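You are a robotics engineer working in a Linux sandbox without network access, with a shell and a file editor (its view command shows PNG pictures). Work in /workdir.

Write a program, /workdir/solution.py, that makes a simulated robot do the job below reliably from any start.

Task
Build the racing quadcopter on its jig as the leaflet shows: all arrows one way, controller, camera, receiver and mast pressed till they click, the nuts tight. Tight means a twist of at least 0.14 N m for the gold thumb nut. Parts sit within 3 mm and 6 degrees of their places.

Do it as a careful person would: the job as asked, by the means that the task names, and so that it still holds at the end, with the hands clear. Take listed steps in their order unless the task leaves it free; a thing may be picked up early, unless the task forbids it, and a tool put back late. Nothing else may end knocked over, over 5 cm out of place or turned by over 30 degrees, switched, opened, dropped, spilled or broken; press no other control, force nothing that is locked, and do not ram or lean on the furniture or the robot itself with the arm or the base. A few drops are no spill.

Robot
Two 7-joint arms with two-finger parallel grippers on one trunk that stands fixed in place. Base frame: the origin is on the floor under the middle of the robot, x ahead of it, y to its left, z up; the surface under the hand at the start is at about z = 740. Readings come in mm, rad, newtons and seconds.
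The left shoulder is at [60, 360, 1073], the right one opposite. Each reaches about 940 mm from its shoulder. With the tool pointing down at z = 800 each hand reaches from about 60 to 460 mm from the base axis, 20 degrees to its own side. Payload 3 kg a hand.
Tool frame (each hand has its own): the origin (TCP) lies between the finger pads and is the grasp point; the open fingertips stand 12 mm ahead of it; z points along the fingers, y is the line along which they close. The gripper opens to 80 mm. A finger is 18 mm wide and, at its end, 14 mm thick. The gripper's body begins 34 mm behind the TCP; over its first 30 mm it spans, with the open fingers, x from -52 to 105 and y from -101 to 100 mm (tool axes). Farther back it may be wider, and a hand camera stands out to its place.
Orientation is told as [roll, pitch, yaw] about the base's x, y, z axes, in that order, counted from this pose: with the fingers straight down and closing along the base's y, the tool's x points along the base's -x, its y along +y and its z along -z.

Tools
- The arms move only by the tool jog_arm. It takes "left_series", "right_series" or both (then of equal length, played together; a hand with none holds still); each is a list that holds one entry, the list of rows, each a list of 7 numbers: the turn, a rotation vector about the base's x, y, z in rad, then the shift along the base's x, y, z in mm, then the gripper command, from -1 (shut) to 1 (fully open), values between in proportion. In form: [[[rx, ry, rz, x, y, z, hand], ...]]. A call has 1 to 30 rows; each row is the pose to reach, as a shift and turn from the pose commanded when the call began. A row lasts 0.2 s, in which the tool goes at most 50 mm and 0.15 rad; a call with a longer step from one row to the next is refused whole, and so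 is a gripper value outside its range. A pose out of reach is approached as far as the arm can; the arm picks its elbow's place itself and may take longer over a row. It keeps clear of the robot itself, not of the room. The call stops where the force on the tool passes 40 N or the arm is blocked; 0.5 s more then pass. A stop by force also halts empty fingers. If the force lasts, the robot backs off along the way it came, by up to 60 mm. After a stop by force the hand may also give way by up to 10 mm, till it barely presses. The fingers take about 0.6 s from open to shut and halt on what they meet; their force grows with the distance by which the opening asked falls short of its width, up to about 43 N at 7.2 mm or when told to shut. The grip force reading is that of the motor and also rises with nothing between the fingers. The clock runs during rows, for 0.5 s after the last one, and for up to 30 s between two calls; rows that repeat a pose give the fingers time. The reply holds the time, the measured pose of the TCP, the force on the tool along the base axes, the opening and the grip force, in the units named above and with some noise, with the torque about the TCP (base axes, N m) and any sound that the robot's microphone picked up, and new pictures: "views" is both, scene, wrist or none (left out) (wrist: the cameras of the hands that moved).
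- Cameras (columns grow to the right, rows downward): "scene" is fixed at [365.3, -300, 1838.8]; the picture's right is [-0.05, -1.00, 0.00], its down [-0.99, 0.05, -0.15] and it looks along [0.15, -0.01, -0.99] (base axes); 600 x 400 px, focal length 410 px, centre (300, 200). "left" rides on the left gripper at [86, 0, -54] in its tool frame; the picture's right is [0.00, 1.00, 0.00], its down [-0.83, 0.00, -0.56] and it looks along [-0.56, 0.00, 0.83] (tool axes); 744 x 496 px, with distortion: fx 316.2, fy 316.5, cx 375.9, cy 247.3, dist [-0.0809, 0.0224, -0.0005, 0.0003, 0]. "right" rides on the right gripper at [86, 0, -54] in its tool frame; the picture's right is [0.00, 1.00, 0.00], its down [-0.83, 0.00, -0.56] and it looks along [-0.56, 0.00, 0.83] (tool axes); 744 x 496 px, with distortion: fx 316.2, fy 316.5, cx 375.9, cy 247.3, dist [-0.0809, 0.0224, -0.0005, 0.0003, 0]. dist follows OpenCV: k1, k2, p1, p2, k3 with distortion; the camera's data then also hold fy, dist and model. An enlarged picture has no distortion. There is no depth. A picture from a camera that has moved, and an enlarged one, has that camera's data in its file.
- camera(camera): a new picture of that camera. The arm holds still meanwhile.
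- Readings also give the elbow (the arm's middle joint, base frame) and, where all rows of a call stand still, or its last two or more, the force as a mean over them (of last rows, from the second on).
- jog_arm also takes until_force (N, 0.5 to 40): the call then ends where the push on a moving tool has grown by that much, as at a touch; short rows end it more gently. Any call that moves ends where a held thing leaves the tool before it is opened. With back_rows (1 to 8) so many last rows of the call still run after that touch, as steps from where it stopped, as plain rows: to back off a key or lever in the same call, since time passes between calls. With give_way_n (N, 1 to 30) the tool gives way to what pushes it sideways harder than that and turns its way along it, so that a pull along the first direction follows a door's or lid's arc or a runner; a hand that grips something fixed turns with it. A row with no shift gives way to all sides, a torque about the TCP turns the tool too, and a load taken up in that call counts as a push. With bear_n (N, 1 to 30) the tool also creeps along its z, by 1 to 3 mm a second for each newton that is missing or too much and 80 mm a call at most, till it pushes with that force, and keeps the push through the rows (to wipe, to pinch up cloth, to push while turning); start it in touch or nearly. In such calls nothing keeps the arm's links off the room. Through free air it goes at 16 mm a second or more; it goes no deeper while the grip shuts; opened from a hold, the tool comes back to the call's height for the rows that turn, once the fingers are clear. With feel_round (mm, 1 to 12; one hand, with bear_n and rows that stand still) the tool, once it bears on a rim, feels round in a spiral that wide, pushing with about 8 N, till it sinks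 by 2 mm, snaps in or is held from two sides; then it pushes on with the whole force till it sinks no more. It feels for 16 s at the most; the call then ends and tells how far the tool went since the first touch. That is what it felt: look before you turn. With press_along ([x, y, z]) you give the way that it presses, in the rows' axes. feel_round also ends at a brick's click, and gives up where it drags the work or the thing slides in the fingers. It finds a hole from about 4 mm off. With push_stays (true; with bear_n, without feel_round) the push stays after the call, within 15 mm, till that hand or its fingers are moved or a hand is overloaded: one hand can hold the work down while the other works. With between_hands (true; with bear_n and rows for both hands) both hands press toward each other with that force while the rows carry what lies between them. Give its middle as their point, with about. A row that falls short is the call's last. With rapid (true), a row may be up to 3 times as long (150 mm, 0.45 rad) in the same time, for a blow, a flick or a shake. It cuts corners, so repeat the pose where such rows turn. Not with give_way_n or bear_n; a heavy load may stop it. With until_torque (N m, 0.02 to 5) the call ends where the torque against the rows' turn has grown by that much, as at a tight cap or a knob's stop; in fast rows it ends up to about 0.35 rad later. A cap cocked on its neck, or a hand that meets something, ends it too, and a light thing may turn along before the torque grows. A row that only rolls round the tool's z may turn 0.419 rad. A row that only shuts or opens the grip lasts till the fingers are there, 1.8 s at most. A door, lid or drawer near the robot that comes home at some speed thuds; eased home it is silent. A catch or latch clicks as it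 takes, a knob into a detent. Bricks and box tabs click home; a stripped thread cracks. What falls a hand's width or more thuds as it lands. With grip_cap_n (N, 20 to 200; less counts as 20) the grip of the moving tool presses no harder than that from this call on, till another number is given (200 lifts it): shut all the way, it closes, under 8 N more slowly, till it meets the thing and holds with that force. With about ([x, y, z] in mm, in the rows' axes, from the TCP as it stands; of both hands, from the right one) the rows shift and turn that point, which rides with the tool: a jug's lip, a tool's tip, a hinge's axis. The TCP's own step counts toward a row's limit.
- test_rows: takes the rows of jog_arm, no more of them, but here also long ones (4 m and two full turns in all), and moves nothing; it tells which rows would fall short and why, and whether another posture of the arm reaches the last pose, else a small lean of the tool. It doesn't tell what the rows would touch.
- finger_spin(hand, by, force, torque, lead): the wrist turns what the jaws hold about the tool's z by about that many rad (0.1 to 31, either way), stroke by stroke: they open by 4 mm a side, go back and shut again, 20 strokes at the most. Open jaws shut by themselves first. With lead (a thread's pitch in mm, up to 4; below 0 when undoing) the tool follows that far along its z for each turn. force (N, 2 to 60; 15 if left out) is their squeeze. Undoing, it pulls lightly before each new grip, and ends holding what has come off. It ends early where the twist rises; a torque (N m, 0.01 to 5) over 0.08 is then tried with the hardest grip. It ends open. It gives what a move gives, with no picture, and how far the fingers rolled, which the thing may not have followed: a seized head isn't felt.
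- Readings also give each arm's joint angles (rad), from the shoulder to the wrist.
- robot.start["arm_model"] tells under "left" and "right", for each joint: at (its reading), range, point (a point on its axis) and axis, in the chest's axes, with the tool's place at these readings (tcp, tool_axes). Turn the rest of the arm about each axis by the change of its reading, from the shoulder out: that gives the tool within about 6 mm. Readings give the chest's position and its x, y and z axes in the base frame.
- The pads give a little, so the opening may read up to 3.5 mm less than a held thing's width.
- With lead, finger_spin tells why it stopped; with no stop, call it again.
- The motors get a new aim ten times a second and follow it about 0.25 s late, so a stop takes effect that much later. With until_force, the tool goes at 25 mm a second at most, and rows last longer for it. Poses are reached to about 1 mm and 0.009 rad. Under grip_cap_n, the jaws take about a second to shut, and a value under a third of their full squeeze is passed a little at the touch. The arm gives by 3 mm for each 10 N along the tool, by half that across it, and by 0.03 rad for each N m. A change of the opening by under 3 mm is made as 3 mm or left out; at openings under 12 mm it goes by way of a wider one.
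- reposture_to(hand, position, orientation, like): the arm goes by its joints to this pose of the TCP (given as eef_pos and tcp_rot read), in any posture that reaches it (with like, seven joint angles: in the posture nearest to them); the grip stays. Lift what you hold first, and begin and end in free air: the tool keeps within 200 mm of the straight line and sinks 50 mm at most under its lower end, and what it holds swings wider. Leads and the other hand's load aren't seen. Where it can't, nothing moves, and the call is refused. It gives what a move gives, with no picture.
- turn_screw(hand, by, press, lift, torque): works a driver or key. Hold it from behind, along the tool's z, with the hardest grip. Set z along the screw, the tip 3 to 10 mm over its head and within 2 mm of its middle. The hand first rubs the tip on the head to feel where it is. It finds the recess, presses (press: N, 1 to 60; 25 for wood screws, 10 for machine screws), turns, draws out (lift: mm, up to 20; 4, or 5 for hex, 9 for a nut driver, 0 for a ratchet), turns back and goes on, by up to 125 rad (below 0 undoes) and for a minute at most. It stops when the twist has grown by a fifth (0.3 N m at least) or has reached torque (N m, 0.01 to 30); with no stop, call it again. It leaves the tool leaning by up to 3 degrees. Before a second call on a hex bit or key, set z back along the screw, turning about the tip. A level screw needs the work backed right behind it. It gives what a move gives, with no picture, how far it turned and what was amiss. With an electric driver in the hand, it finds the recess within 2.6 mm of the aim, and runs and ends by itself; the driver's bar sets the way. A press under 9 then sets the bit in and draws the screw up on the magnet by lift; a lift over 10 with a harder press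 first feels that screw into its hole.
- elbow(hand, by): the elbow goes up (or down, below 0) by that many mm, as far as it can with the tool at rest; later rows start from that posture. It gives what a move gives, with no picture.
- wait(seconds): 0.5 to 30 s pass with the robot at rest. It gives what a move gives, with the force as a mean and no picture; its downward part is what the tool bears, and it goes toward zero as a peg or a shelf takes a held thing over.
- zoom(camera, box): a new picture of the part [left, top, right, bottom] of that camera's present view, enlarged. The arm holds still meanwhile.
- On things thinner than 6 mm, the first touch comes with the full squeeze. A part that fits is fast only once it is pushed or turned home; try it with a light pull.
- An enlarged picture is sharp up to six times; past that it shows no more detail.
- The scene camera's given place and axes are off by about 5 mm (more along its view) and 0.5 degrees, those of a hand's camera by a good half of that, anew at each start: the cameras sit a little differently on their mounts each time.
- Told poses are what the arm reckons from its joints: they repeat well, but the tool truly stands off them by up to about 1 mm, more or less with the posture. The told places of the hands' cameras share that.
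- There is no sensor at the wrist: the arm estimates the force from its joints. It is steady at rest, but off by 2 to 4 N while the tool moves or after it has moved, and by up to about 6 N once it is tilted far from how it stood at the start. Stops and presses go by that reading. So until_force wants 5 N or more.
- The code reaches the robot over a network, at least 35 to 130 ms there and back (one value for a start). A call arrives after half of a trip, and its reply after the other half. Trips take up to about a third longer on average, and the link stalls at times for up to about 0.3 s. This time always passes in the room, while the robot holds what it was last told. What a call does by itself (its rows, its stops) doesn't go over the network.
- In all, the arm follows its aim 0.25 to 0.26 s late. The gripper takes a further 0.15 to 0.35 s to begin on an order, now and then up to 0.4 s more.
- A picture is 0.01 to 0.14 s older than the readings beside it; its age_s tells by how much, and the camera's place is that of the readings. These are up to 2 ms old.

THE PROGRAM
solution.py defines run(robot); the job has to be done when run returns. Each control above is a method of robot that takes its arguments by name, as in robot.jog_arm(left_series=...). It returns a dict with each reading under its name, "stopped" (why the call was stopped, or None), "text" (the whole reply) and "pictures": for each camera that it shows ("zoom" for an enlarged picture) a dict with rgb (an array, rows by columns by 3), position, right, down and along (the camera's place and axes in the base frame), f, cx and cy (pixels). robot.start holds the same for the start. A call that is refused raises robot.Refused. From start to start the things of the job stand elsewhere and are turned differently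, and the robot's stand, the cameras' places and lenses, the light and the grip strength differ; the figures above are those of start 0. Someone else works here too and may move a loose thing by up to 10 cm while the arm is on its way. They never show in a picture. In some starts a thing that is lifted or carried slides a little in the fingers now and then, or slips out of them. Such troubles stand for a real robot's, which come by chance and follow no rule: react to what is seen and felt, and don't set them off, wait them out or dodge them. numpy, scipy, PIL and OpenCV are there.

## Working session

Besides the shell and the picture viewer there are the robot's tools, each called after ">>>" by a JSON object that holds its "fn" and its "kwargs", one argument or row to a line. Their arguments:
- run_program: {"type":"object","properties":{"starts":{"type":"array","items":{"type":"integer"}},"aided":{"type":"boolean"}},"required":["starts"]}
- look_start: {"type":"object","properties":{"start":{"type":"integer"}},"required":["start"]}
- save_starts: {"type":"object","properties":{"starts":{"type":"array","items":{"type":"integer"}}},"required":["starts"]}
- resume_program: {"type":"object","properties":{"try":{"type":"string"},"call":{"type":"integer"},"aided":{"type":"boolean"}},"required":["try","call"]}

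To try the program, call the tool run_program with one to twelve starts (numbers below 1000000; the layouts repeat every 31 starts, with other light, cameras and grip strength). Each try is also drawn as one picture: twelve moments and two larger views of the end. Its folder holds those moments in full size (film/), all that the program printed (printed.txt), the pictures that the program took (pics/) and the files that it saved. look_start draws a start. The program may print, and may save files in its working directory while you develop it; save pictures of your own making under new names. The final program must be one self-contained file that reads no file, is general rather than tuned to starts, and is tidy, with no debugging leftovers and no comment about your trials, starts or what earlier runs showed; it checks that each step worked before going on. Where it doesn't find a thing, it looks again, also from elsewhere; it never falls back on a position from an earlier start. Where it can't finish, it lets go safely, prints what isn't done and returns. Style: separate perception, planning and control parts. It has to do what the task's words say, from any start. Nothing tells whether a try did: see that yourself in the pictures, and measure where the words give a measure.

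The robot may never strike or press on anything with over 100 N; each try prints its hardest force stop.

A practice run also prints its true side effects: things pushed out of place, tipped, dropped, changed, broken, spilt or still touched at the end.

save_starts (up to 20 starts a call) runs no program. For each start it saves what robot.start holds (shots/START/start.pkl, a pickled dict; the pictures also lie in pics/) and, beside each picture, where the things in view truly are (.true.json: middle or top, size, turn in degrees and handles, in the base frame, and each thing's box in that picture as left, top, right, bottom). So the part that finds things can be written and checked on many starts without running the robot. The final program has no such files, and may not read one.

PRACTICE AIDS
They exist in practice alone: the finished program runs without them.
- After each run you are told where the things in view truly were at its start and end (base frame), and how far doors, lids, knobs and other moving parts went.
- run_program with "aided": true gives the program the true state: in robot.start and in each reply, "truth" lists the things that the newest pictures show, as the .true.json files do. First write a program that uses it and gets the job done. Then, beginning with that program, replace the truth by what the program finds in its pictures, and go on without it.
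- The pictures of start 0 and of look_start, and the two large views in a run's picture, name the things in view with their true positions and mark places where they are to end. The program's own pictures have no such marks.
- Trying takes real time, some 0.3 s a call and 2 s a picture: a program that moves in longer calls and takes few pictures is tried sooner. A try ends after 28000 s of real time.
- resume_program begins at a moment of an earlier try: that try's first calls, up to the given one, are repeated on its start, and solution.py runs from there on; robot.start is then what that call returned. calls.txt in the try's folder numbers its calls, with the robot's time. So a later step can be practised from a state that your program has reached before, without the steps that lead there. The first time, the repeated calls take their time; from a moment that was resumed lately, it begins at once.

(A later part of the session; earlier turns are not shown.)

```bash
cd /workdir && cat src/c_vision.py src/e_arm.py src/f_world.py
```

```text
# =====================================================================================
# Perception, part 1: pictures, and fitting a shape's edges to them
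# =====================================================================================

Fit = namedtuple("Fit", "pose score spread")


class View:
    """A picture with the pose of its camera (x right, y down, z ahead)."""

    def __init__(self, picture, camera, hiders=(), neutral=None):
        self.rgb = np.ascontiguousarray(picture["rgb"])
        self.focal = float(picture["f"]), float(picture.get("fy", picture["f"]))
        self.centre = float(picture["cx"]), float(picture["cy"])
        self.lens = [float(term) for term in picture.get("dist", np.zeros(5))]
        self.size = np.array(self.rgb.shape[1::-1])
        self.camera = camera
        self.hiders = list(hiders)
        self.neutral = neutral
        self.mask, self.cache = None, {}

    @property
    def eye(self):
        return self.camera[:3, 3]

    def pixels(self, local):
        """Where points given in the camera's frame show."""
        depth = np.maximum(local[..., 2], 1e-3)
        x, y = local[..., 0] / depth, local[..., 1] / depth
        k1, k2, p1, p2, _ = self.lens
        if k1:
            r2 = np.minimum(x * x + y * y, 4)
            gain = 1 + r2 * (k1 + k2 * r2) + 2 * (p1 * y + p2 * x)
            x, y = x * gain + p2 * r2, y * gain + p1 * r2
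        return np.stack([x * self.focal[0] + self.centre[0], y * self.focal[1] + self.centre[1]], -1)

    def project(self, points):
        return self.pixels((points - self.eye) @ self.camera[:3, :3])

    def cells(self, points):
        """The row and column at which each point shows, and whether it does; they are 0 where not."""
        pixels = self.project(points)
        columns = np.minimum(np.maximum(pixels[..., 0] + 0.5, 0), self.size[0] - 1).astype(np.intp)
        rows = np.minimum(np.maximum(pixels[..., 1] + 0.5, 0), self.size[1] - 1).astype(np.intp)
        return rows, columns, self.unhidden()[rows, columns]

    def sees(self, points):
        return self.cells(points)[2]

    def covered(self, bodies):
        """The pixels that these (shape, pose) pairs cover, as ones."""
        mask = np.zeros(self.size[::-1], np.uint8)
        for shape, pose in bodies:
            for solid in shape.solids:
                local = apply(inverse(self.camera) @ pose, solid.rims)
                pixels = np.clip(self.pixels(local[local[:, 2] > 5]), -3000, 3000)
                if len(pixels) > 2:
                    cv2.fillConvexPoly(mask, cv2.convexHull(np.round(pixels).astype(np.int32)), 1)
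        return mask

    def unhidden(self):
        """The pixels, short of the border, that nothing known to be in the way covers."""
        if self.mask is None:
            self.mask = cv2.dilate(self.covered(self.hiders), np.ones((5, 5), np.uint8), borderValue=1) == 0
        return self.mask

    def behind(self, bodies):
        """The same view with more things in the way."""
        other = copy.copy(self)
        other.hiders, other.mask = self.hiders + list(bodies), None
        return other

    def within(self, frame):
        """The same view, for poses that are given in that frame."""
        self.unhidden()
        other = copy.copy(self)
        other.camera = inverse(frame) @ self.camera
        return other

    def on_level(self, pixels, z):
        """Where the rays through these pixels meet the height z."""
        matrix = np.array([[self.focal[0], 0, self.centre[0]], [0, self.focal[1], self.centre[1]], [0, 0, 1]])
        rays = cv2.undistortPoints(np.array(pixels, float).reshape(-1, 1, 2), matrix, np.array(self.lens))[:, 0]
        rays = at_height(rays, 1) @ self.camera[:3, :3].T
        return self.eye + rays * ((z - self.eye[2]) / np.minimum(rays[:, 2], -1e-3))[:, None]

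    def scale(self, point):
        """Pixels to a millimetre at that point."""
        return self.focal[0] / max(apply(inverse(self.camera), point)[2], 20)

    def tones(self, blur):
        """The picture, smoothed, on a scale that gives edges in dark places their due."""
        if blur not in self.cache:
            smooth = cv2.GaussianBlur(self.rgb.astype(np.float32), (0, 0), blur)
            self.cache[blur] = np.sqrt((smooth + 4) / (self.rgb.mean() + 4)).astype(np.float32)
        return self.cache[blur]

    def edge_maps(self, reach):
        """For eight directions, how clear an edge lies within so many pixels, from 0 to 255."""
        key = ("edges", reach)
        if key not in self.cache:
            tones = self.tones(1.0)
            across, down = (cv2.Sobel(tones, cv2.CV_32F, *way, scale=1 / 8) for way in ((1, 0), (0, 1)))
            xx, xy, yy = ((a * b).sum(2) for a, b in ((across, across), (across, down), (down, down)))
            strength = np.sqrt(xx + yy)
            ridge = np.maximum(strength - cv2.GaussianBlur(strength, (0, 0), 3.0) * 0.8, 0)
            clear = ridge / (ridge + 0.008)
            direction = np.arctan2(2 * xy, xx - yy)
            disc = cv2.getStructuringElement(cv2.MORPH_ELLIPSE, (2 * reach + 1,) * 2)
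            maps = []
            for k in range(8):
                agree = np.clip(np.cos(direction - k * np.pi / 4) * 2.5 - 1.2, 0, 1)
                spread = cv2.dilate((clear * agree).astype(np.float32), disc)
                maps.append((255 * cv2.GaussianBlur(spread, (0, 0), 0.5 + 0.4 * reach)).astype(np.uint8))
            self.cache[key] = np.array(maps)
        return self.cache[key]

    def edge_offsets(self, pixels, normals, reach):
        """The likeliest edge across each pixel: its offset, strength, and whether it gets brighter."""
        span = int(np.ceil(1.5 * reach)) + 3
        steps = np.arange(-span, span + 1, dtype=np.float32)
        line = pixels[:, None] + steps[None, :, None] * normals[:, None]
        side = normals[:, None, ::-1] * [1, -1]
        profile = sum(cv2.remap(self.tones(0.8), (line + k * side).astype(np.float32), None, cv2.INTER_LINEAR,
                                borderMode=cv2.BORDER_REPLICATE) for k in (-1.2, 0, 1.2)) / 3
        change = (profile[:, 2:] - profile[:, :-2]) / 2
        slope = norm(change)
        before, here, after = slope[:, :-2], slope[:, 1:-1], slope[:, 2:]
        peak = (here >= before) & (here > after)
        offset = steps[2:-2] + np.where(peak, (before - after) / np.minimum(2 * (before - 2 * here + after), -1e-9), 0)
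        merit = peak * here / (here + 0.03) * np.exp(-0.5 * (offset / reach) ** 2)
        rows, best = np.arange(len(pixels)), merit.argmax(1)
        return offset[rows, best], (here * peak)[rows, best], np.sign(change[rows, best + 1].sum(1))


def outline(shape, pose, view, most):
    """The shape's edge points that show in the view: their indices, pixels and normals in the picture."""
    seen = shape.edges_seen(apply(inverse(pose), view.eye), most)
    seen = seen[view.sees(apply(pose, shape.points[seen]))]
    pixels = view.project(apply(pose, shape.points[seen]))
    along = unit(view.project(apply(pose, shape.points[seen] + 0.1 * shape.tangents[seen])) - pixels)
    return seen, pixels, along[:, ::-1] * [1, -1]


def align(sights, spreads, reaches, most=500):
    """Finds the numbers that bring shapes' edges onto the edges in pictures.

    A sight is (shape, view, place), where place(numbers) is the shape's pose in the camera's frame.
    The numbers start at zero, and are expected to stay within their spreads. Each reach (mm) is one
    round of matching. Returns the numbers, the share of edge points that matched, and the covariance.
    """
    count = len(spreads)
    spreads = np.r_[spreads, 0.3]
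    numbers = np.zeros(count + 1)
    for reach in reaches:
        matches = []
        for shape, view, place in sights:
            pose = view.camera @ place(numbers[:count])
            seen, pixels, normals = outline(shape, pose, view, most)
            if len(seen):
                window = float(np.clip(reach * view.scale(apply(pose, shape.middle)), 1.2, 25))
                offset, strength, polarity = view.edge_offsets(pixels, normals, window)
                matches.append((view, place, shape.points[seen], normals, (pixels * normals).sum(1) + offset,
                                strength, polarity, np.full(len(seen), window)))
        if not matches:
            return numbers[:count], 0.0, np.diag(spreads[:count] ** 2)

        def misses(trial):
            return np.concatenate([(view.pixels(apply(place(trial[:count]), points)) * normals).sum(1)
                                   - found + trial[count] * polarity
                                   for view, place, points, normals, found, _, polarity, _ in matches])

        strength, window = (np.concatenate([match[k] for match in matches]) for k in (5, 7))
        trust = strength ** 2 / (strength ** 2 + 0.015 ** 2)
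        miss = misses(numbers)
        slopes = np.stack([(misses(numbers + 1e-3 * step) - miss) * 1e3 for step in np.diag(spreads)], 1)
        change = np.zeros(count + 1)
        for tolerance in (1.0, 0.6, 0.4, 0.4):
            left = miss + slopes @ change
            weights = trust / (1 + (left / (tolerance * window)) ** 2) ** 2 / (0.8 + 0.2 * window) ** 2
            normal = slopes.T @ (slopes * weights[:, None]) + np.eye(count + 1)
            change = -np.linalg.solve(normal, slopes.T @ (weights * miss) + numbers / spreads)
        numbers = numbers + change * spreads
    matched = float(np.mean(trust / (1 + ((miss + slopes @ change) / window) ** 4)))
    covariance = np.linalg.inv(normal) * np.outer(spreads, spreads)
    return numbers[:count], matched, covariance[:count, :count]


def refine(shape, pose, views, spreads, reaches=(1.5, 0.8, 0.4, 0.25, 0.25), most=500):
    """The pose near this one that fits best; spreads bound its shift and turn along the base's axes."""
    pivot = shift(*shape.middle)

    def changed(step):
        return moved(pose @ pivot, step) @ inverse(pivot)

    sights = [(shape, view, lambda step, back=inverse(view.camera): back @ changed(step)) for view in views]
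    step, score, covariance = align(sights, np.array(spreads, float), reaches, most)
    return Fit(changed(step), score, np.sqrt(np.diag(covariance)))


def edge_scorer(shape, pose, views, most=160):
    """A function that tells how well the edges agree with the pictures, for each of many poses near this one."""
    middle, outlines = apply(pose, shape.middle), []
    for view in views:
        seen, _, normals = outline(shape, pose, view, most)
        outlines.append((view, shape.points[seen], np.round(np.arctan2(*normals.T[::-1]) * 8 / np.pi).astype(int) % 8))

    def scores(poses, reach):
        total = np.zeros(len(poses))
        for view, points, direction in outlines:
            maps = view.edge_maps(int(np.clip(round(reach * view.scale(middle)), 1, 9)))
            rows, columns, _ = view.cells(placed(poses, points))
            total += maps[direction, rows, columns].sum(1)
        return total / 255 / max(sum(len(points) for _, points, _ in outlines), 25)

    return scores


def placed(poses, points):
    """The points in each of many poses."""
    return points @ poses[:, :3, :3].transpose(0, 2, 1) + poses[:, None, :3, 3]


def stepped(shape, pose, steps):
    """The poses after many steps, each a shift and a turn about the shape's middle."""
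    middle = apply(pose, shape.middle)
    poses = np.tile(np.eye(4), (len(steps), 1, 1))
    spins = Rotation.from_rotvec(steps[:, 3:]).as_matrix()
    poses[:, :3, :3] = spins @ pose[:3, :3]
    poses[:, :3, 3] = spins @ (pose[:3, 3] - middle) + middle + steps[:, :3]
    return poses


def grid(*ranges):
    """All steps on a grid; each of six ranges is (extent, pitch), or 0 for none."""
    axes = [np.arange(-int(r[0] / r[1]), int(r[0] / r[1]) + 1) * r[1] if r else [0.0] for r in ranges]
    return np.array(list(itertools.product(*axes)))


def best_step(shape, pose, views, steps, reach):
    """The pose after the step that suits the pictures' edges best, and its score."""
    poses, scorer = stepped(shape, pose, steps), edge_scorer(shape, pose, views)
    scores = np.concatenate([scorer(poses[first:first + 1000], reach) for first in range(0, len(poses), 1000)])
    return poses[scores.argmax()], scores.max()
# =====================================================================================
# Planning, part 1: an arm's kinematics
# =====================================================================================

WRIST_REACH = 705.0
BALL = unit(np.array([p for p in itertools.product((-1, -0.4, 0.4, 1), repeat=3) if np.abs(p).max() == 1]))


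class Arm:
    def __init__(self, start, side):
        model = start["arm_model"][side]
        axes, origin = np.array(start["chest axes"]), np.array(start["chest position"])
        self.rest, self.limits = np.array(model["at"]), np.array(model["range"])
        self.points, self.axes = np.array(model["point"]) @ axes + origin, unit(np.array(model["axis"]) @ axes)
        self.tool = shift(*np.array(model["tcp"]) @ axes + origin)
        self.tool[:3, :3] = Rotation.from_matrix((np.array(model["tool_axes"]) @ axes).T).as_matrix()
        self.shoulder = self.points[0]
        self.crosses = np.cross(self.axes[:, None], np.eye(3)[None]).transpose(0, 2, 1)
        self.squares = self.crosses @ self.crosses

    def forward(self, joints):
        """The tool's pose, and each joint's place and axis."""
        angles = (joints - self.rest)[:, None, None]
        links = np.tile(np.eye(4), (7, 1, 1))
        links[:, :3, :3] += np.sin(angles) * self.crosses + (1 - np.cos(angles)) * self.squares
        links[:, :3, 3] = self.points - np.einsum("kij,kj->ki", links[:, :3, :3], self.points)
        for k in range(1, 7):
            links[k] = links[k - 1] @ links[k]
        points = np.einsum("kij,kj->ki", links[:, :3, :3], self.points) + links[:, :3, 3]
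        return links[6] @ self.tool, points, np.einsum("kij,kj->ki", links[:, :3, :3], self.axes)

    def track(self, joints, pose, rounds=12):
        """The joints that reach the pose with the least motion from these, or None."""
        for _ in range(rounds):
            tool, points, axes = self.forward(joints)
            spin = cv2.Rodrigues(pose[:3, :3] @ tool[:3, :3].T)[0].ravel()
            miss = np.r_[(pose[:3, 3] - tool[:3, 3]) / 1000, spin]
            if norm(miss[:3]) < 5e-4 and norm(spin) < 2e-3:
                return joints
            slopes = np.vstack([np.cross(axes, tool[:3, 3] - points).T / 1000, axes.T])
            change = slopes.T @ np.linalg.solve(slopes @ slopes.T + 1e-5 * np.eye(6), miss)
            joints = joints + change * min(1, 0.4 / np.abs(change).max())
        return None

    def posture(self, pose):
        """The joints that reach the pose with the elbow up, or None."""
        behind = pose[:3, 3] - 100 * pose[:3, 2] - self.shoulder
        if norm(behind) > WRIST_REACH + 95:
            return None
        joints = np.array([np.arctan2(behind[1], behind[0]) * self.axes[0, 2], 0.3, 0, 1.8, 0, 1.04, 0])
        tool, _, axes = self.forward(joints)
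        joints[6] = np.arctan2(np.cross(tool[:3, 1], pose[:3, 1]) @ axes[6], tool[:3, 1] @ pose[:3, 1])
        joints = self.track(joints, pose, 25)
        if joints is not None:
            joints[6] = self.limits[6].mean() + wrap(joints[6] - self.limits[6].mean())
        return joints

    def slack(self, joints):
        """How far (rad) the joints are from the ends of their ranges; below zero also when the arm is too stretched."""
        stretch = norm(self.forward(joints)[1][5] - self.shoulder) - WRIST_REACH
        return min((joints - self.limits[:, 0]).min(), (self.limits[:, 1] - joints).min()) - max(stretch, 0) / 10

    def balls(self, joints):
        """Middles and radii of balls that cover the arm from the elbow on; the last three cover the hand."""
        tool, points, axes = self.forward(joints)
        elbow, wrist, flange, beside = points[3], points[5], points[6], 72 * axes[5] * self.axes[0, 2]
        middles = [elbow + 45 * axes[3], elbow - 45 * axes[3], wrist, wrist + beside]
        middles += [flange - height * tool[:3, 2] for height in (20, 85, 150)]
        middles += [elbow + share * (wrist - elbow) + aside * beside
                    for share, aside in ((0.2, 0), (0.4, 0.2), (0.6, 0.7), (0.8, 1))]
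        middles += list(apply(tool, [(0, -55, -60), (0, 55, -60), (65, 0, -60)]))
        return np.array(middles), np.array([72, 72, 64, 62, 52, 54, 58, 72, 68, 60, 56, 65, 65, 50.0])
# =====================================================================================
# Planning, part 2: what stands where, and how high the hand has to be to clear it
# =====================================================================================

TIGHT, WIDE, ROOMY = 1.2, 4.0, 12.0  # sideways margins: for the fingers, for the rest of the hand, and on the way


def looked_up(first, heights, places, pitch=1.0):
    """The heights of a grid with an empty border, at these places."""
    rows, columns = (np.clip(places[..., k] / pitch - first[k] + 0.5, 0, heights.shape[k] - 1).astype(np.intp)
                     for k in (0, 1))
    return heights[rows, columns]


class Thing:
    """Something on the table; doubt is how far off (mm) its pose may be."""

    def __init__(self, kind, pose, doubt):
        self.kind, self.shape, self.seat = kind, SHAPES[kind], None
        self.put(pose, doubt)

    def put(self, pose, doubt):
        self.pose, self.doubt, self.reliefs = pose, doubt, {}
        self.middle, corners = apply(pose, self.shape.middle), apply(pose, self.shape.corners)
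        self.low, self.high = corners.min(0), corners.max(0)

    @property
    def body(self):
        return self.shape, self.pose

    def heights(self, places, margin):
        """How high the thing reaches within that margin of each place; 0 where it is farther off."""
        if not self.reliefs:
            first, top, _, _ = self.shape.relief(self.pose)
            self.reliefs[0] = first, np.maximum(top, 0)
        grow = round(margin + self.doubt) if margin else 0
        if grow not in self.reliefs:
            first, top = self.reliefs[0]
            disc = cv2.getStructuringElement(cv2.MORPH_ELLIPSE, (2 * grow + 1,) * 2)
            self.reliefs[grow] = first - grow, cv2.dilate(np.pad(top, grow), disc)
        return looked_up(*self.reliefs[grow], places)

    def lies_on(self, other):
        if (self.low[:2] > other.high[:2]).any() or (self.high[:2] < other.low[:2]).any():
            return False
        first, _, owner, foot = self.shape.relief(self.pose)
        below = other.heights(np.argwhere(owner >= 0) + first, 0)
        gaps = (foot[owner >= 0] - below)[below > 0]
        return len(gaps) > 8 and np.median(gaps) > -2.5


class World:
    def __init__(self, level):
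        self.level, self.things, self.walls, self.jig = level, [], [], None
        self.clutter = np.zeros(2), np.zeros((1, 1), np.float32), 1.0

    def loose(self, kind=None):
        return [thing for thing in self.things if thing.kind in KIT and not thing.seat and kind in (None, thing.kind)]

    def seated(self):
        return [thing for thing in self.things if thing.seat]

    def heights(self, places, margin, things):
        """How high the table, the walls or these things reach within that margin of each place."""
        heights = np.full(places.shape[:-1], self.level, np.float32)
        flat_list = places.reshape(-1, places.shape[-1])
        low, high = flat_list.min(0), flat_list.max(0)
        for thing in things:
            reach = margin + thing.doubt + 1
            near = (thing.low[:2] - reach < high[:2]).all() and (thing.high[:2] + reach > low[:2]).all()
            if near and (len(low) < 3 or thing.high[2] + 30 > low[2]):
                np.maximum(heights, thing.heights(places, margin), out=heights)
        for out, distance in self.walls:
            if (np.maximum(low[:2] * out[:2], high[:2] * out[:2])).sum() > distance - margin:
                heights[places[..., :2] @ out[:2] > distance - margin] = 1e4
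        return heights

    def rise(self, points, margin, things):
        """How far each set of points has to go up to be over all that is within the margin; far below zero, a bound."""
        return np.maximum((self.heights(points, margin, things) - points[..., 2]).max(-1), -30)

    def clutter_at(self, places):
        """How high something that is no known thing may reach at each place."""
        first, heights, pitch = self.clutter
        return self.level + looked_up(first, heights, places, pitch)

    def others(self, *left_out):
        return [thing for thing in self.things if thing not in left_out]


def skin_of(solids, spacing):
    """Points over the outside of these solids."""
    points = np.vstack([solid.skin(spacing) for solid in solids])
    return points[np.min([solid.gaps(points) for solid in solids], axis=0) > -1]


@functools.cache
def part_points(kind):
    return skin_of(SHAPES[kind].solids, 3.5)


FINGER_POINTS = skin_of([Solid(corners) for corners in finger_solids(0)[:3] + palm_solids(0)[:1]], 2.6)
PALM_POINTS = skin_of([Solid(corners) for corners in palm_solids(0)[2:]], 8.0)
PALM_POINTS = PALM_POINTS[(PALM_POINTS[:, 2] > -99) | (norm(PALM_POINTS[:, :2]) > 45)]


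def finger_points(width):
    one = FINGER_POINTS + [0, width / 2, 0]
    return np.vstack([one, one * [-1, -1, 1]])


def finger_rise(world, poses, width, things, margin=TIGHT):
    return world.rise(placed(poses, finger_points(width)), margin, things) + 0.3


def palm_rise(world, poses, things, margin=WIDE):
    return world.rise(placed(poses, PALM_POINTS), margin, things) + 2.5
```

```bash
cd /workdir && cat src/g_plan.py src/h_control.py
```

```text
# =====================================================================================
# Planning, part 3: routes, grasps, and places to set a part down
# =====================================================================================

Grasp = namedtuple("Grasp", "pose opening pinch firm cost")
Load = namedtuple("Load", "thing hold")  # a part in the hand, and its pose in the tool's frame
LEANS = np.array([0, 15, -15, 28, -26, 40, 50]) * DEG  # about the closing line; above zero the camera goes up
LEAN_AT_RELEASE = {"standoff": 9 * DEG, "mast": 9 * DEG, "nut": 15 * DEG, "camera": 20 * DEG, "receiver": 20 * DEG,
                   "controller": 30 * DEG, "power board": 30 * DEG}
STRIDE, SWING = 46.0, 0.14  # the longest step and turn of one row


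def raised(pose, height):
    return shift(z=height) @ pose


def heading_of(tool):
    return np.arctan2(-tool[0, 1], tool[1, 1])


def leg(start, end, long_way=False):
    """Rows that lead straight from one pose to another, start and end gently, and turn the short or the long way."""
    yaw = wrap(heading_of(end) - heading_of(start))
    yaw -= long_way * np.copysign(2 * np.pi, yaw)
    tip = step_between(start, turn(z=-yaw) @ end)[3:]
    travel = end[:3, 3] - start[:3, 3]
    length = max(norm(travel) / STRIDE, np.hypot(yaw, norm(tip)) / SWING, 0.01)
    steps = np.array([0.45] + [1.0] * max(0, int(np.ceil(length - 0.9))) + [0.45] * int(length > 0.45))
    rows = []
    for share in np.cumsum(steps) / steps.sum():
        rows.append(turn(z=share * yaw) @ turn(*share * tip) @ start)
        rows[-1][:3, 3] = start[:3, 3] + share * travel
    return rows


class Planner:
    """Plans for one arm, while the other one stands still; its balls are in beside."""

    def __init__(self, world, arm, beside):
        self.world, self.arm, self.beside = world, arm, beside

    def arm_clear(self, joints):
        middles, radii = self.arm.balls(joints)
        gaps = norm(middles[:, None] - self.beside[0]) - radii[:, None] - self.beside[1]
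        points = (middles[:, None] + radii[:, None, None] * BALL)[:-3].reshape(-1, 3)
        return gaps.min() > 40 and self.world.rise(points, WIDE, self.world.things) < -5

    def reaches(self, pose):
        joints = self.arm.posture(pose)
        return joints is not None and self.arm.slack(joints) > 0.22 and self.arm_clear(joints)

    def simulate(self, joints, rows):
        """The joints at the end of the rows, or None where the arm would not get through."""
        least = min(0.12, self.arm.slack(joints) - 0.01)
        clear = self.arm_clear(joints)
        for number, row in enumerate(rows):
            joints = self.arm.track(joints, row)
            if joints is None or self.arm.slack(joints) < least:
                return None
            if clear and (len(rows) - number) % 2 and not self.arm_clear(joints):
                return None
        return joints

    def headroom(self, poses, width, load, margin=ROOMY):
        """How far the hand, with its load, has to go up at each pose to pass over everything."""
        poses, things = np.array(poses), self.world.others(load and load.thing)
        points = [finger_points(width)[::3], PALM_POINTS[::2]]
        points += [apply(load.hold, part_points(load.thing.kind))] if load else []
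        return self.world.rise(placed(poses, np.vstack(points)), margin, things) + margin

    def route(self, start, joints, end, width, load=None, onward=()):
        """Rows from start to end that touch nothing, and after which the arm can go onward; or None."""
        middle = (start[:3, 3] + end[:3, 3]) / 2
        ends = max(start[2, 3], end[2, 3])
        for long_way, back, height in itertools.product((False, True), (0, 130), (0, ends, ends + 45, ends + 140)):
            above = [raised(pose, max(0, height - pose[2, 3])) for pose in (start, end)]
            across = leg(*above, long_way)
            if back:
                way = unit((self.world.jig.middle - [200, 0, 0] - middle) * [1, 1, 0]) * back
                across = [shift(*way * np.sin(np.pi * share)) @ row
                          for share, row in zip(np.linspace(0, 1, len(across) + 1)[1:], across)]
            dense = [moved(a, step_between(a, b) * share) for a, b in zip([above[0]] + across, across)
                     for share in (0.33, 0.67, 1)]
            if self.headroom(dense, width, load, WIDE).max() > -2:
                continue
            far = [pose for pose in dense if min(norm((pose - other)[:2, 3]) for other in above) > 25]
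            if far and self.headroom(far, width, load).max() > 0:
                continue
            rows = leg(start, above[0]) + [above[0]] if above[0][2, 3] > start[2, 3] + 0.5 else []
            for row in across:
                rows += subdivided((rows or [start])[-1], row)
            rows += [above[1]] + leg(above[1], end) if above[1][2, 3] > end[2, 3] + 0.5 else []
            if self.simulate(joints, rows + list(onward)) is not None:
                return rows
        return None

    def viewpoint(self, grasp):
        """The pose, a little way back from the grasp, from which the open hand's camera looks at the part."""
        for pose in (grasp.pose @ shift(z=-50), raised(grasp.pose, 50)):
            rise = self.headroom([pose], FULLY_OPEN, None, WIDE)[0] + 4
            if rise < 45:
                return raised(pose, max(0, rise))
        return None

    def hover(self, pose, width, load, least=10.0):
        """The pose straight above this one from which the hand can set off."""
        for height in np.arange(least, 130, 8):
            if self.headroom([raised(pose, height)], width, load, WIDE)[0] < -3:
                return raised(pose, height)
        return raised(pose, 130)


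def subdivided(start, end):
    step = step_between(start, end)
    count = int(max(norm(step[:3]) / 49.5, norm(step[3:]) / 0.148)) + 1
    return [moved(start, step * k / count) for k in range(1, count + 1)]


def tool_frame(across, ahead):
    pose = np.eye(4)
    ahead = unit(ahead - (ahead @ across) * across)
    pose[:3, :3] = np.c_[np.cross(across, ahead), across, ahead]
    return pose


def pinch_poses(pose, pinch):
    """Each way to set the fingers at this pinch of a part: the tool's pose, its lean, and whether it is square on."""
    point, upright = apply(pose, pinch.point), pose[2, 2] > 0.85
    lines = np.outer((1, -1), unit(np.array(pinch.axis, float))) if pinch.axis else at_height(circle(0, 0, 1, 24), 0)
    for across in lines @ pose[:3, :3].T:
        if abs(across[2]) > (0.45 if pinch.axis or upright else 0.14):
            continue
        if upright:
            yield shift(*point) @ tool_frame(across, -pose[:3, 2]) @ shift(z=pinch.sink - 12), 0.0, True
        for closing in [unit(across * [1, 1, 0])] * int(abs(across[2]) < 0.27) + [across] * int(abs(across[2]) > 0.14):
            for lean in LEANS[int(pose[2, 2] > 0.9995):]:
                inset = shift(4.5 * np.clip(lean / 0.5, -1, 1), 0, pinch.sink * (1 - 0.3 * abs(lean)) - 12)
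                yield shift(*point) @ tool_frame(closing, -UP) @ turn(y=-lean) @ inset, lean, False


def grasps(world, thing, things):
    """The grasps of a part at which the hand touches none of these things, cheapest first."""
    found = []
    for pinch in PINCHES[thing.kind]:
        options = list(pinch_poses(thing.pose, pinch))
        if not options:
            continue
        poses = np.array([option[0] for option in options])
        depth = apply(thing.pose, pinch.point)[2] - placed(poses, finger_solids(pinch.width)[0][:, :] )[..., 2].min(1)
        depth = np.minimum(depth, apply(thing.pose, pinch.point)[2]
                           - placed(poses, finger_solids(pinch.width)[3])[..., 2].min(1) + 20 * np.abs(poses[:, 2, 1]))
        shut = np.maximum(finger_rise(world, poses, pinch.width, things), palm_rise(world, poses, things + [thing]))
        todo = np.flatnonzero(shut < depth - pinch.least + 1e-6)
        for play, price in ((13, 0.0), (7.5, 0.5)):
            opening = min(pinch.width + play, FULLY_OPEN)
            if not len(todo):
                break
            rise = np.maximum(shut[todo], finger_rise(world, poses[todo], opening, things + [thing])).clip(0)
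            fits = rise < (depth - pinch.least)[todo] + 1e-6
            chosen, rise, todo = todo[fits], rise[fits], todo[~fits]
            if not len(chosen):
                continue
            final = poses[chosen].copy()
            final[:, 2, 3] += rise
            palm = placed(final, PALM_POINTS[::3])
            price = price + 0.5 * (finger_rise(world, final, opening, things, WIDE) > 1)
            price = price + 0.5 * (palm_rise(world, final, things, ROOMY) > -3)
            price = price + 1.5 * ((world.clutter_at(palm) > palm[..., 2]).sum(1) > 2)
            for pose, index, extra in zip(final, chosen, price + rise / 8):
                _, lean, square = options[index]
                found.append(Grasp(pose, opening, pinch, square and pinch.cost < 1, pinch.cost + abs(lean) * 1.5 + extra))
    return sorted(found, key=lambda grasp: grasp.cost)


def seat_options(world, seat, load, width):
    """The ways to bring a part to its seat, as (cost, tool pose, opening at which to let go), cheapest first."""
    spins = np.linspace(0, 2 * np.pi, 24, endpoint=False) if seat.kind in ROUND else [0]
    poses = np.array([world.jig.pose @ seat.pose @ turn(z=spin) @ inverse(load.hold) for spin in spins])
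    things = world.others(load.thing)
    shut = np.maximum(finger_rise(world, poses, width, things), palm_rise(world, poses, things))
    options = {}
    for play, price in ((5, 1.0), (8, 0.4), (13, 0.0)):
        opening = min(width + play, FULLY_OPEN)
        rise = np.maximum(shut, finger_rise(world, poses, opening, things))
        price = price + 0.5 * (finger_rise(world, poses, opening, things, WIDE) > 0.5)
        options.update({k: (price[k], poses[k], opening) for k in np.flatnonzero(rise < 0.6)})
    return sorted(options.values(), key=lambda option: option[0])


def rest_of(kind, pose):
    """The number of the rest that this pose is nearest to."""
    if kind in ROUND:
        return int(np.argmin([abs(rest[2, 2] - pose[2, 2]) for rest in rests(kind)]))
    return int(np.argmax([rest[2, :3] @ pose[2, :3] for rest in rests(kind)]))


@functools.cache
def turns_to_upright(kind):
    """For each rest of a part, how many times it has to be set down anew until it stands upright."""
    ups = [rest[2, :3] for rest in rests(kind)]
    lines = [unit(np.array(pinch.axis or ALONG, float)) for pinch in PINCHES[kind]]
    counts = [0] + [4] * (len(ups) - 1)
    for _, (a, b) in itertools.product(range(3), itertools.permutations(range(len(ups)), 2)):
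        if ups[a] @ ups[b] > -0.3 and any(abs(line @ ups[a]) < 0.3 and abs(line @ ups[b]) < 0.3 for line in lines):
            counts[a] = min(counts[a], counts[b] + 1)
    return counts


def releases(level, load, opening):
    """The ways to set the load down at the origin of a bare table, as (turns to upright left, cost, part pose)."""
    kind, found = load.thing.kind, []
    hand = np.vstack([finger_points(opening)[::2] - 0, PALM_POINTS[::3]])
    margins = np.where(hand[:, 2] < -33, 3.0, 0.2)
    for number, rest in enumerate(rests(kind)):
        if kind in ROUND and number:
            down = inverse(load.hold)[:2, 2]
            rest = rest @ turn(z=np.arctan2(-rest[2, 1], -rest[2, 0]) - np.arctan2(down[1], down[0]))
        tool = rest @ inverse(load.hold)
        if abs(tool[2, 1]) > 0.45:
            continue
        for lean in np.arange(0, LEAN_AT_RELEASE.get(kind, 6 * DEG) + 1e-6, 3 * DEG):
            pose = turn(*tool[:3, 1] * lean * np.sign(np.cross(tool[:3, 2], -UP) @ tool[:3, 1])) @ rest
            pose = raised(pose, -apply(pose, load.thing.shape.corners)[:, 2].min())
            drop = max(0.0, (margins - apply(pose @ inverse(load.hold), hand)[:, 2]).max())
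            if drop < (2.5 if load.thing.shape.radius < 50 else 7) and (pose @ inverse(load.hold))[2, 2] < -0.35:
                found.append((turns_to_upright(kind)[number], 4 * lean + drop / 3, raised(pose, level + drop), rest))
                break
    return sorted(found, key=lambda release: release[:2])


def free_spots(world, thing, shoulders):
    """Places on the bare table, within easy reach from these shoulders, that have room for a part; best first."""
    jig, pitch = world.jig.middle, 5.0
    places = np.stack(np.mgrid[jig[0] - 340:jig[0] + 220:pitch, jig[1] - 420:jig[1] + 520:pitch], -1)
    taken = world.heights(places, WIDE, world.others(thing)) > world.level + 1
    taken |= world.clutter_at(places) > world.level + 1
    taken |= (np.abs(places - jig[:2]) < np.abs(world.jig.high - jig)[:2] + 15).all(-1)
    room = distance_transform_edt(np.pad(~taken, 1))[1:-1, 1:-1] * pitch
    reach = np.max([norm(places - shoulder[:2]) for shoulder in shoulders], axis=0)
    cost = (-np.minimum(room - 0.8 * thing.shape.radius, 40) / 12 + np.maximum(reach - 680, 0) / 30
            + norm(places - thing.middle[:2]) / 600 + norm(places - jig[:2]) / 400)
    cost[(room < min(thing.shape.radius, 34) + 4) | (reach > 840)] = np.inf
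    spots = []
    while len(spots) < 14 and np.isfinite(cost.min()):
        spots.append(places[np.unravel_index(cost.argmin(), cost.shape)])
        cost[norm(places - spots[-1]) < 30] = np.inf
    return spots
# =====================================================================================
# Control, part 1: an arm with its gripper and camera
# =====================================================================================

def camera_pose(picture):
    pose = shift(*picture["position"])
    axes = np.array([picture["right"], picture["down"], picture["along"]]).T
    pose[:3, :3] = Rotation.from_matrix(axes).as_matrix()
    return pose


class Hand:
    """Moves count from the measured pose, so that each one also makes up for what the one before fell short."""

    def __init__(self, robot, side):
        self.robot, self.side, self.arm = robot, side, Arm(robot.start, side)
        self.read(robot.start)
        self.opening, self.load = FULLY_OPEN, None
        picture = robot.start["pictures"][side]
        self.mount = inverse(self.pose) @ camera_pose(picture)
        self.lens, self.neutral = View(picture, np.eye(4)), table_colour([picture["rgb"]])

    def read(self, reply):
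        def reading(name):
            return np.array(reply[f"{self.side}_{name}"], float)

        self.pose = np.eye(4)
        self.pose[:3, :3] = Rotation.from_euler("xyz", reading("tcp_rot")).as_matrix() @ TOOL_DOWN[:3, :3]
        self.pose[:3, 3] = reading("eef_pos")
        self.joints, self.width, self.force = reading("joint angles"), float(reading("width")), reading("force")
        self.text, self.stopped = reply["text"], reply["stopped"]
        log.reply(self, reply)  #dev

    def use(self, tool, **arguments):
        self.read(getattr(self.robot, tool)(hand=self.side, **arguments))

    def jog(self, steps, **options):
        """One call with these steps (a shift, then a turn) from the present aim. Returns why it stopped, or None."""
        grip = float(np.clip(2 * self.opening / FULLY_OPEN - 1, -1, 1))
        rows = [[float(number) for number in (*step[3:], *step[:3], grip)] for step in steps]
        log.call(self, rows, options)  #dev
        self.read(self.robot.jog_arm(**{f"{self.side}_series": [rows]}, **options))
        return self.stopped

    def follow(self, poses, **options):
        """Goes through the poses. Returns why it did not get to the last one, or None."""
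        poses = list(poses)
        while poses:
            poses = subdivided(self.pose, poses[0]) + poses[1:]
            steps = [step_between(self.pose, pose) for pose in poses[:30]]
            steps = list(itertools.takewhile(lambda step: norm(step[3:]) < 2.9, steps))
            if self.jog(steps, **options):
                return self.stopped
            miss, poses = step_between(self.pose, poses[len(steps) - 1]), poses[len(steps):]
            if norm(miss[:3]) > 15 or norm(miss[3:]) > 0.12:
                return "the arm fell short"
        return None

    def go(self, pose, **options):
        return self.follow(leg(self.pose, pose), **options)

    def creep(self, pose, stride, **options):
        """Goes straight to the pose in rows of about that length."""
        step = step_between(self.pose, pose)
        count = int(np.clip(np.ceil(max(norm(step[:3]) / stride, norm(step[3:]) / 0.05)), 1, 30))
        return self.jog([step * (k + 1) / count for k in range(count)], **options)

    def hold_still(self, rows=1):
        self.jog(np.zeros((rows, 6)))

    def grip(self, opening):
        self.opening = opening
        self.hold_still()

    def look(self, around=None):
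        """A picture; enlarged to show these points, if any are given."""
        camera = self.pose @ self.mount
        if around is None:
            picture = self.robot.camera(camera=self.side)["pictures"][self.side]
        else:
            pixels = np.clip(self.lens.pixels(apply(inverse(camera), around)), 0, self.lens.size)
            share = np.clip((np.ptp(pixels, axis=0) / self.lens.size).max(), 1 / 6, 0.999)
            half = share * self.lens.size / 2
            middle = np.clip((pixels.min(0) + pixels.max(0)) / 2, half, self.lens.size - half)
            edges = np.r_[middle - half, middle + half].tolist()
            picture = self.robot.zoom(camera=self.side, box=edges)["pictures"]["zoom"]
        view = View(picture, camera, [(hand_shape(round(self.width)), self.pose)], self.neutral)
        log.view(self, view, picture)  #dev
        return view
```

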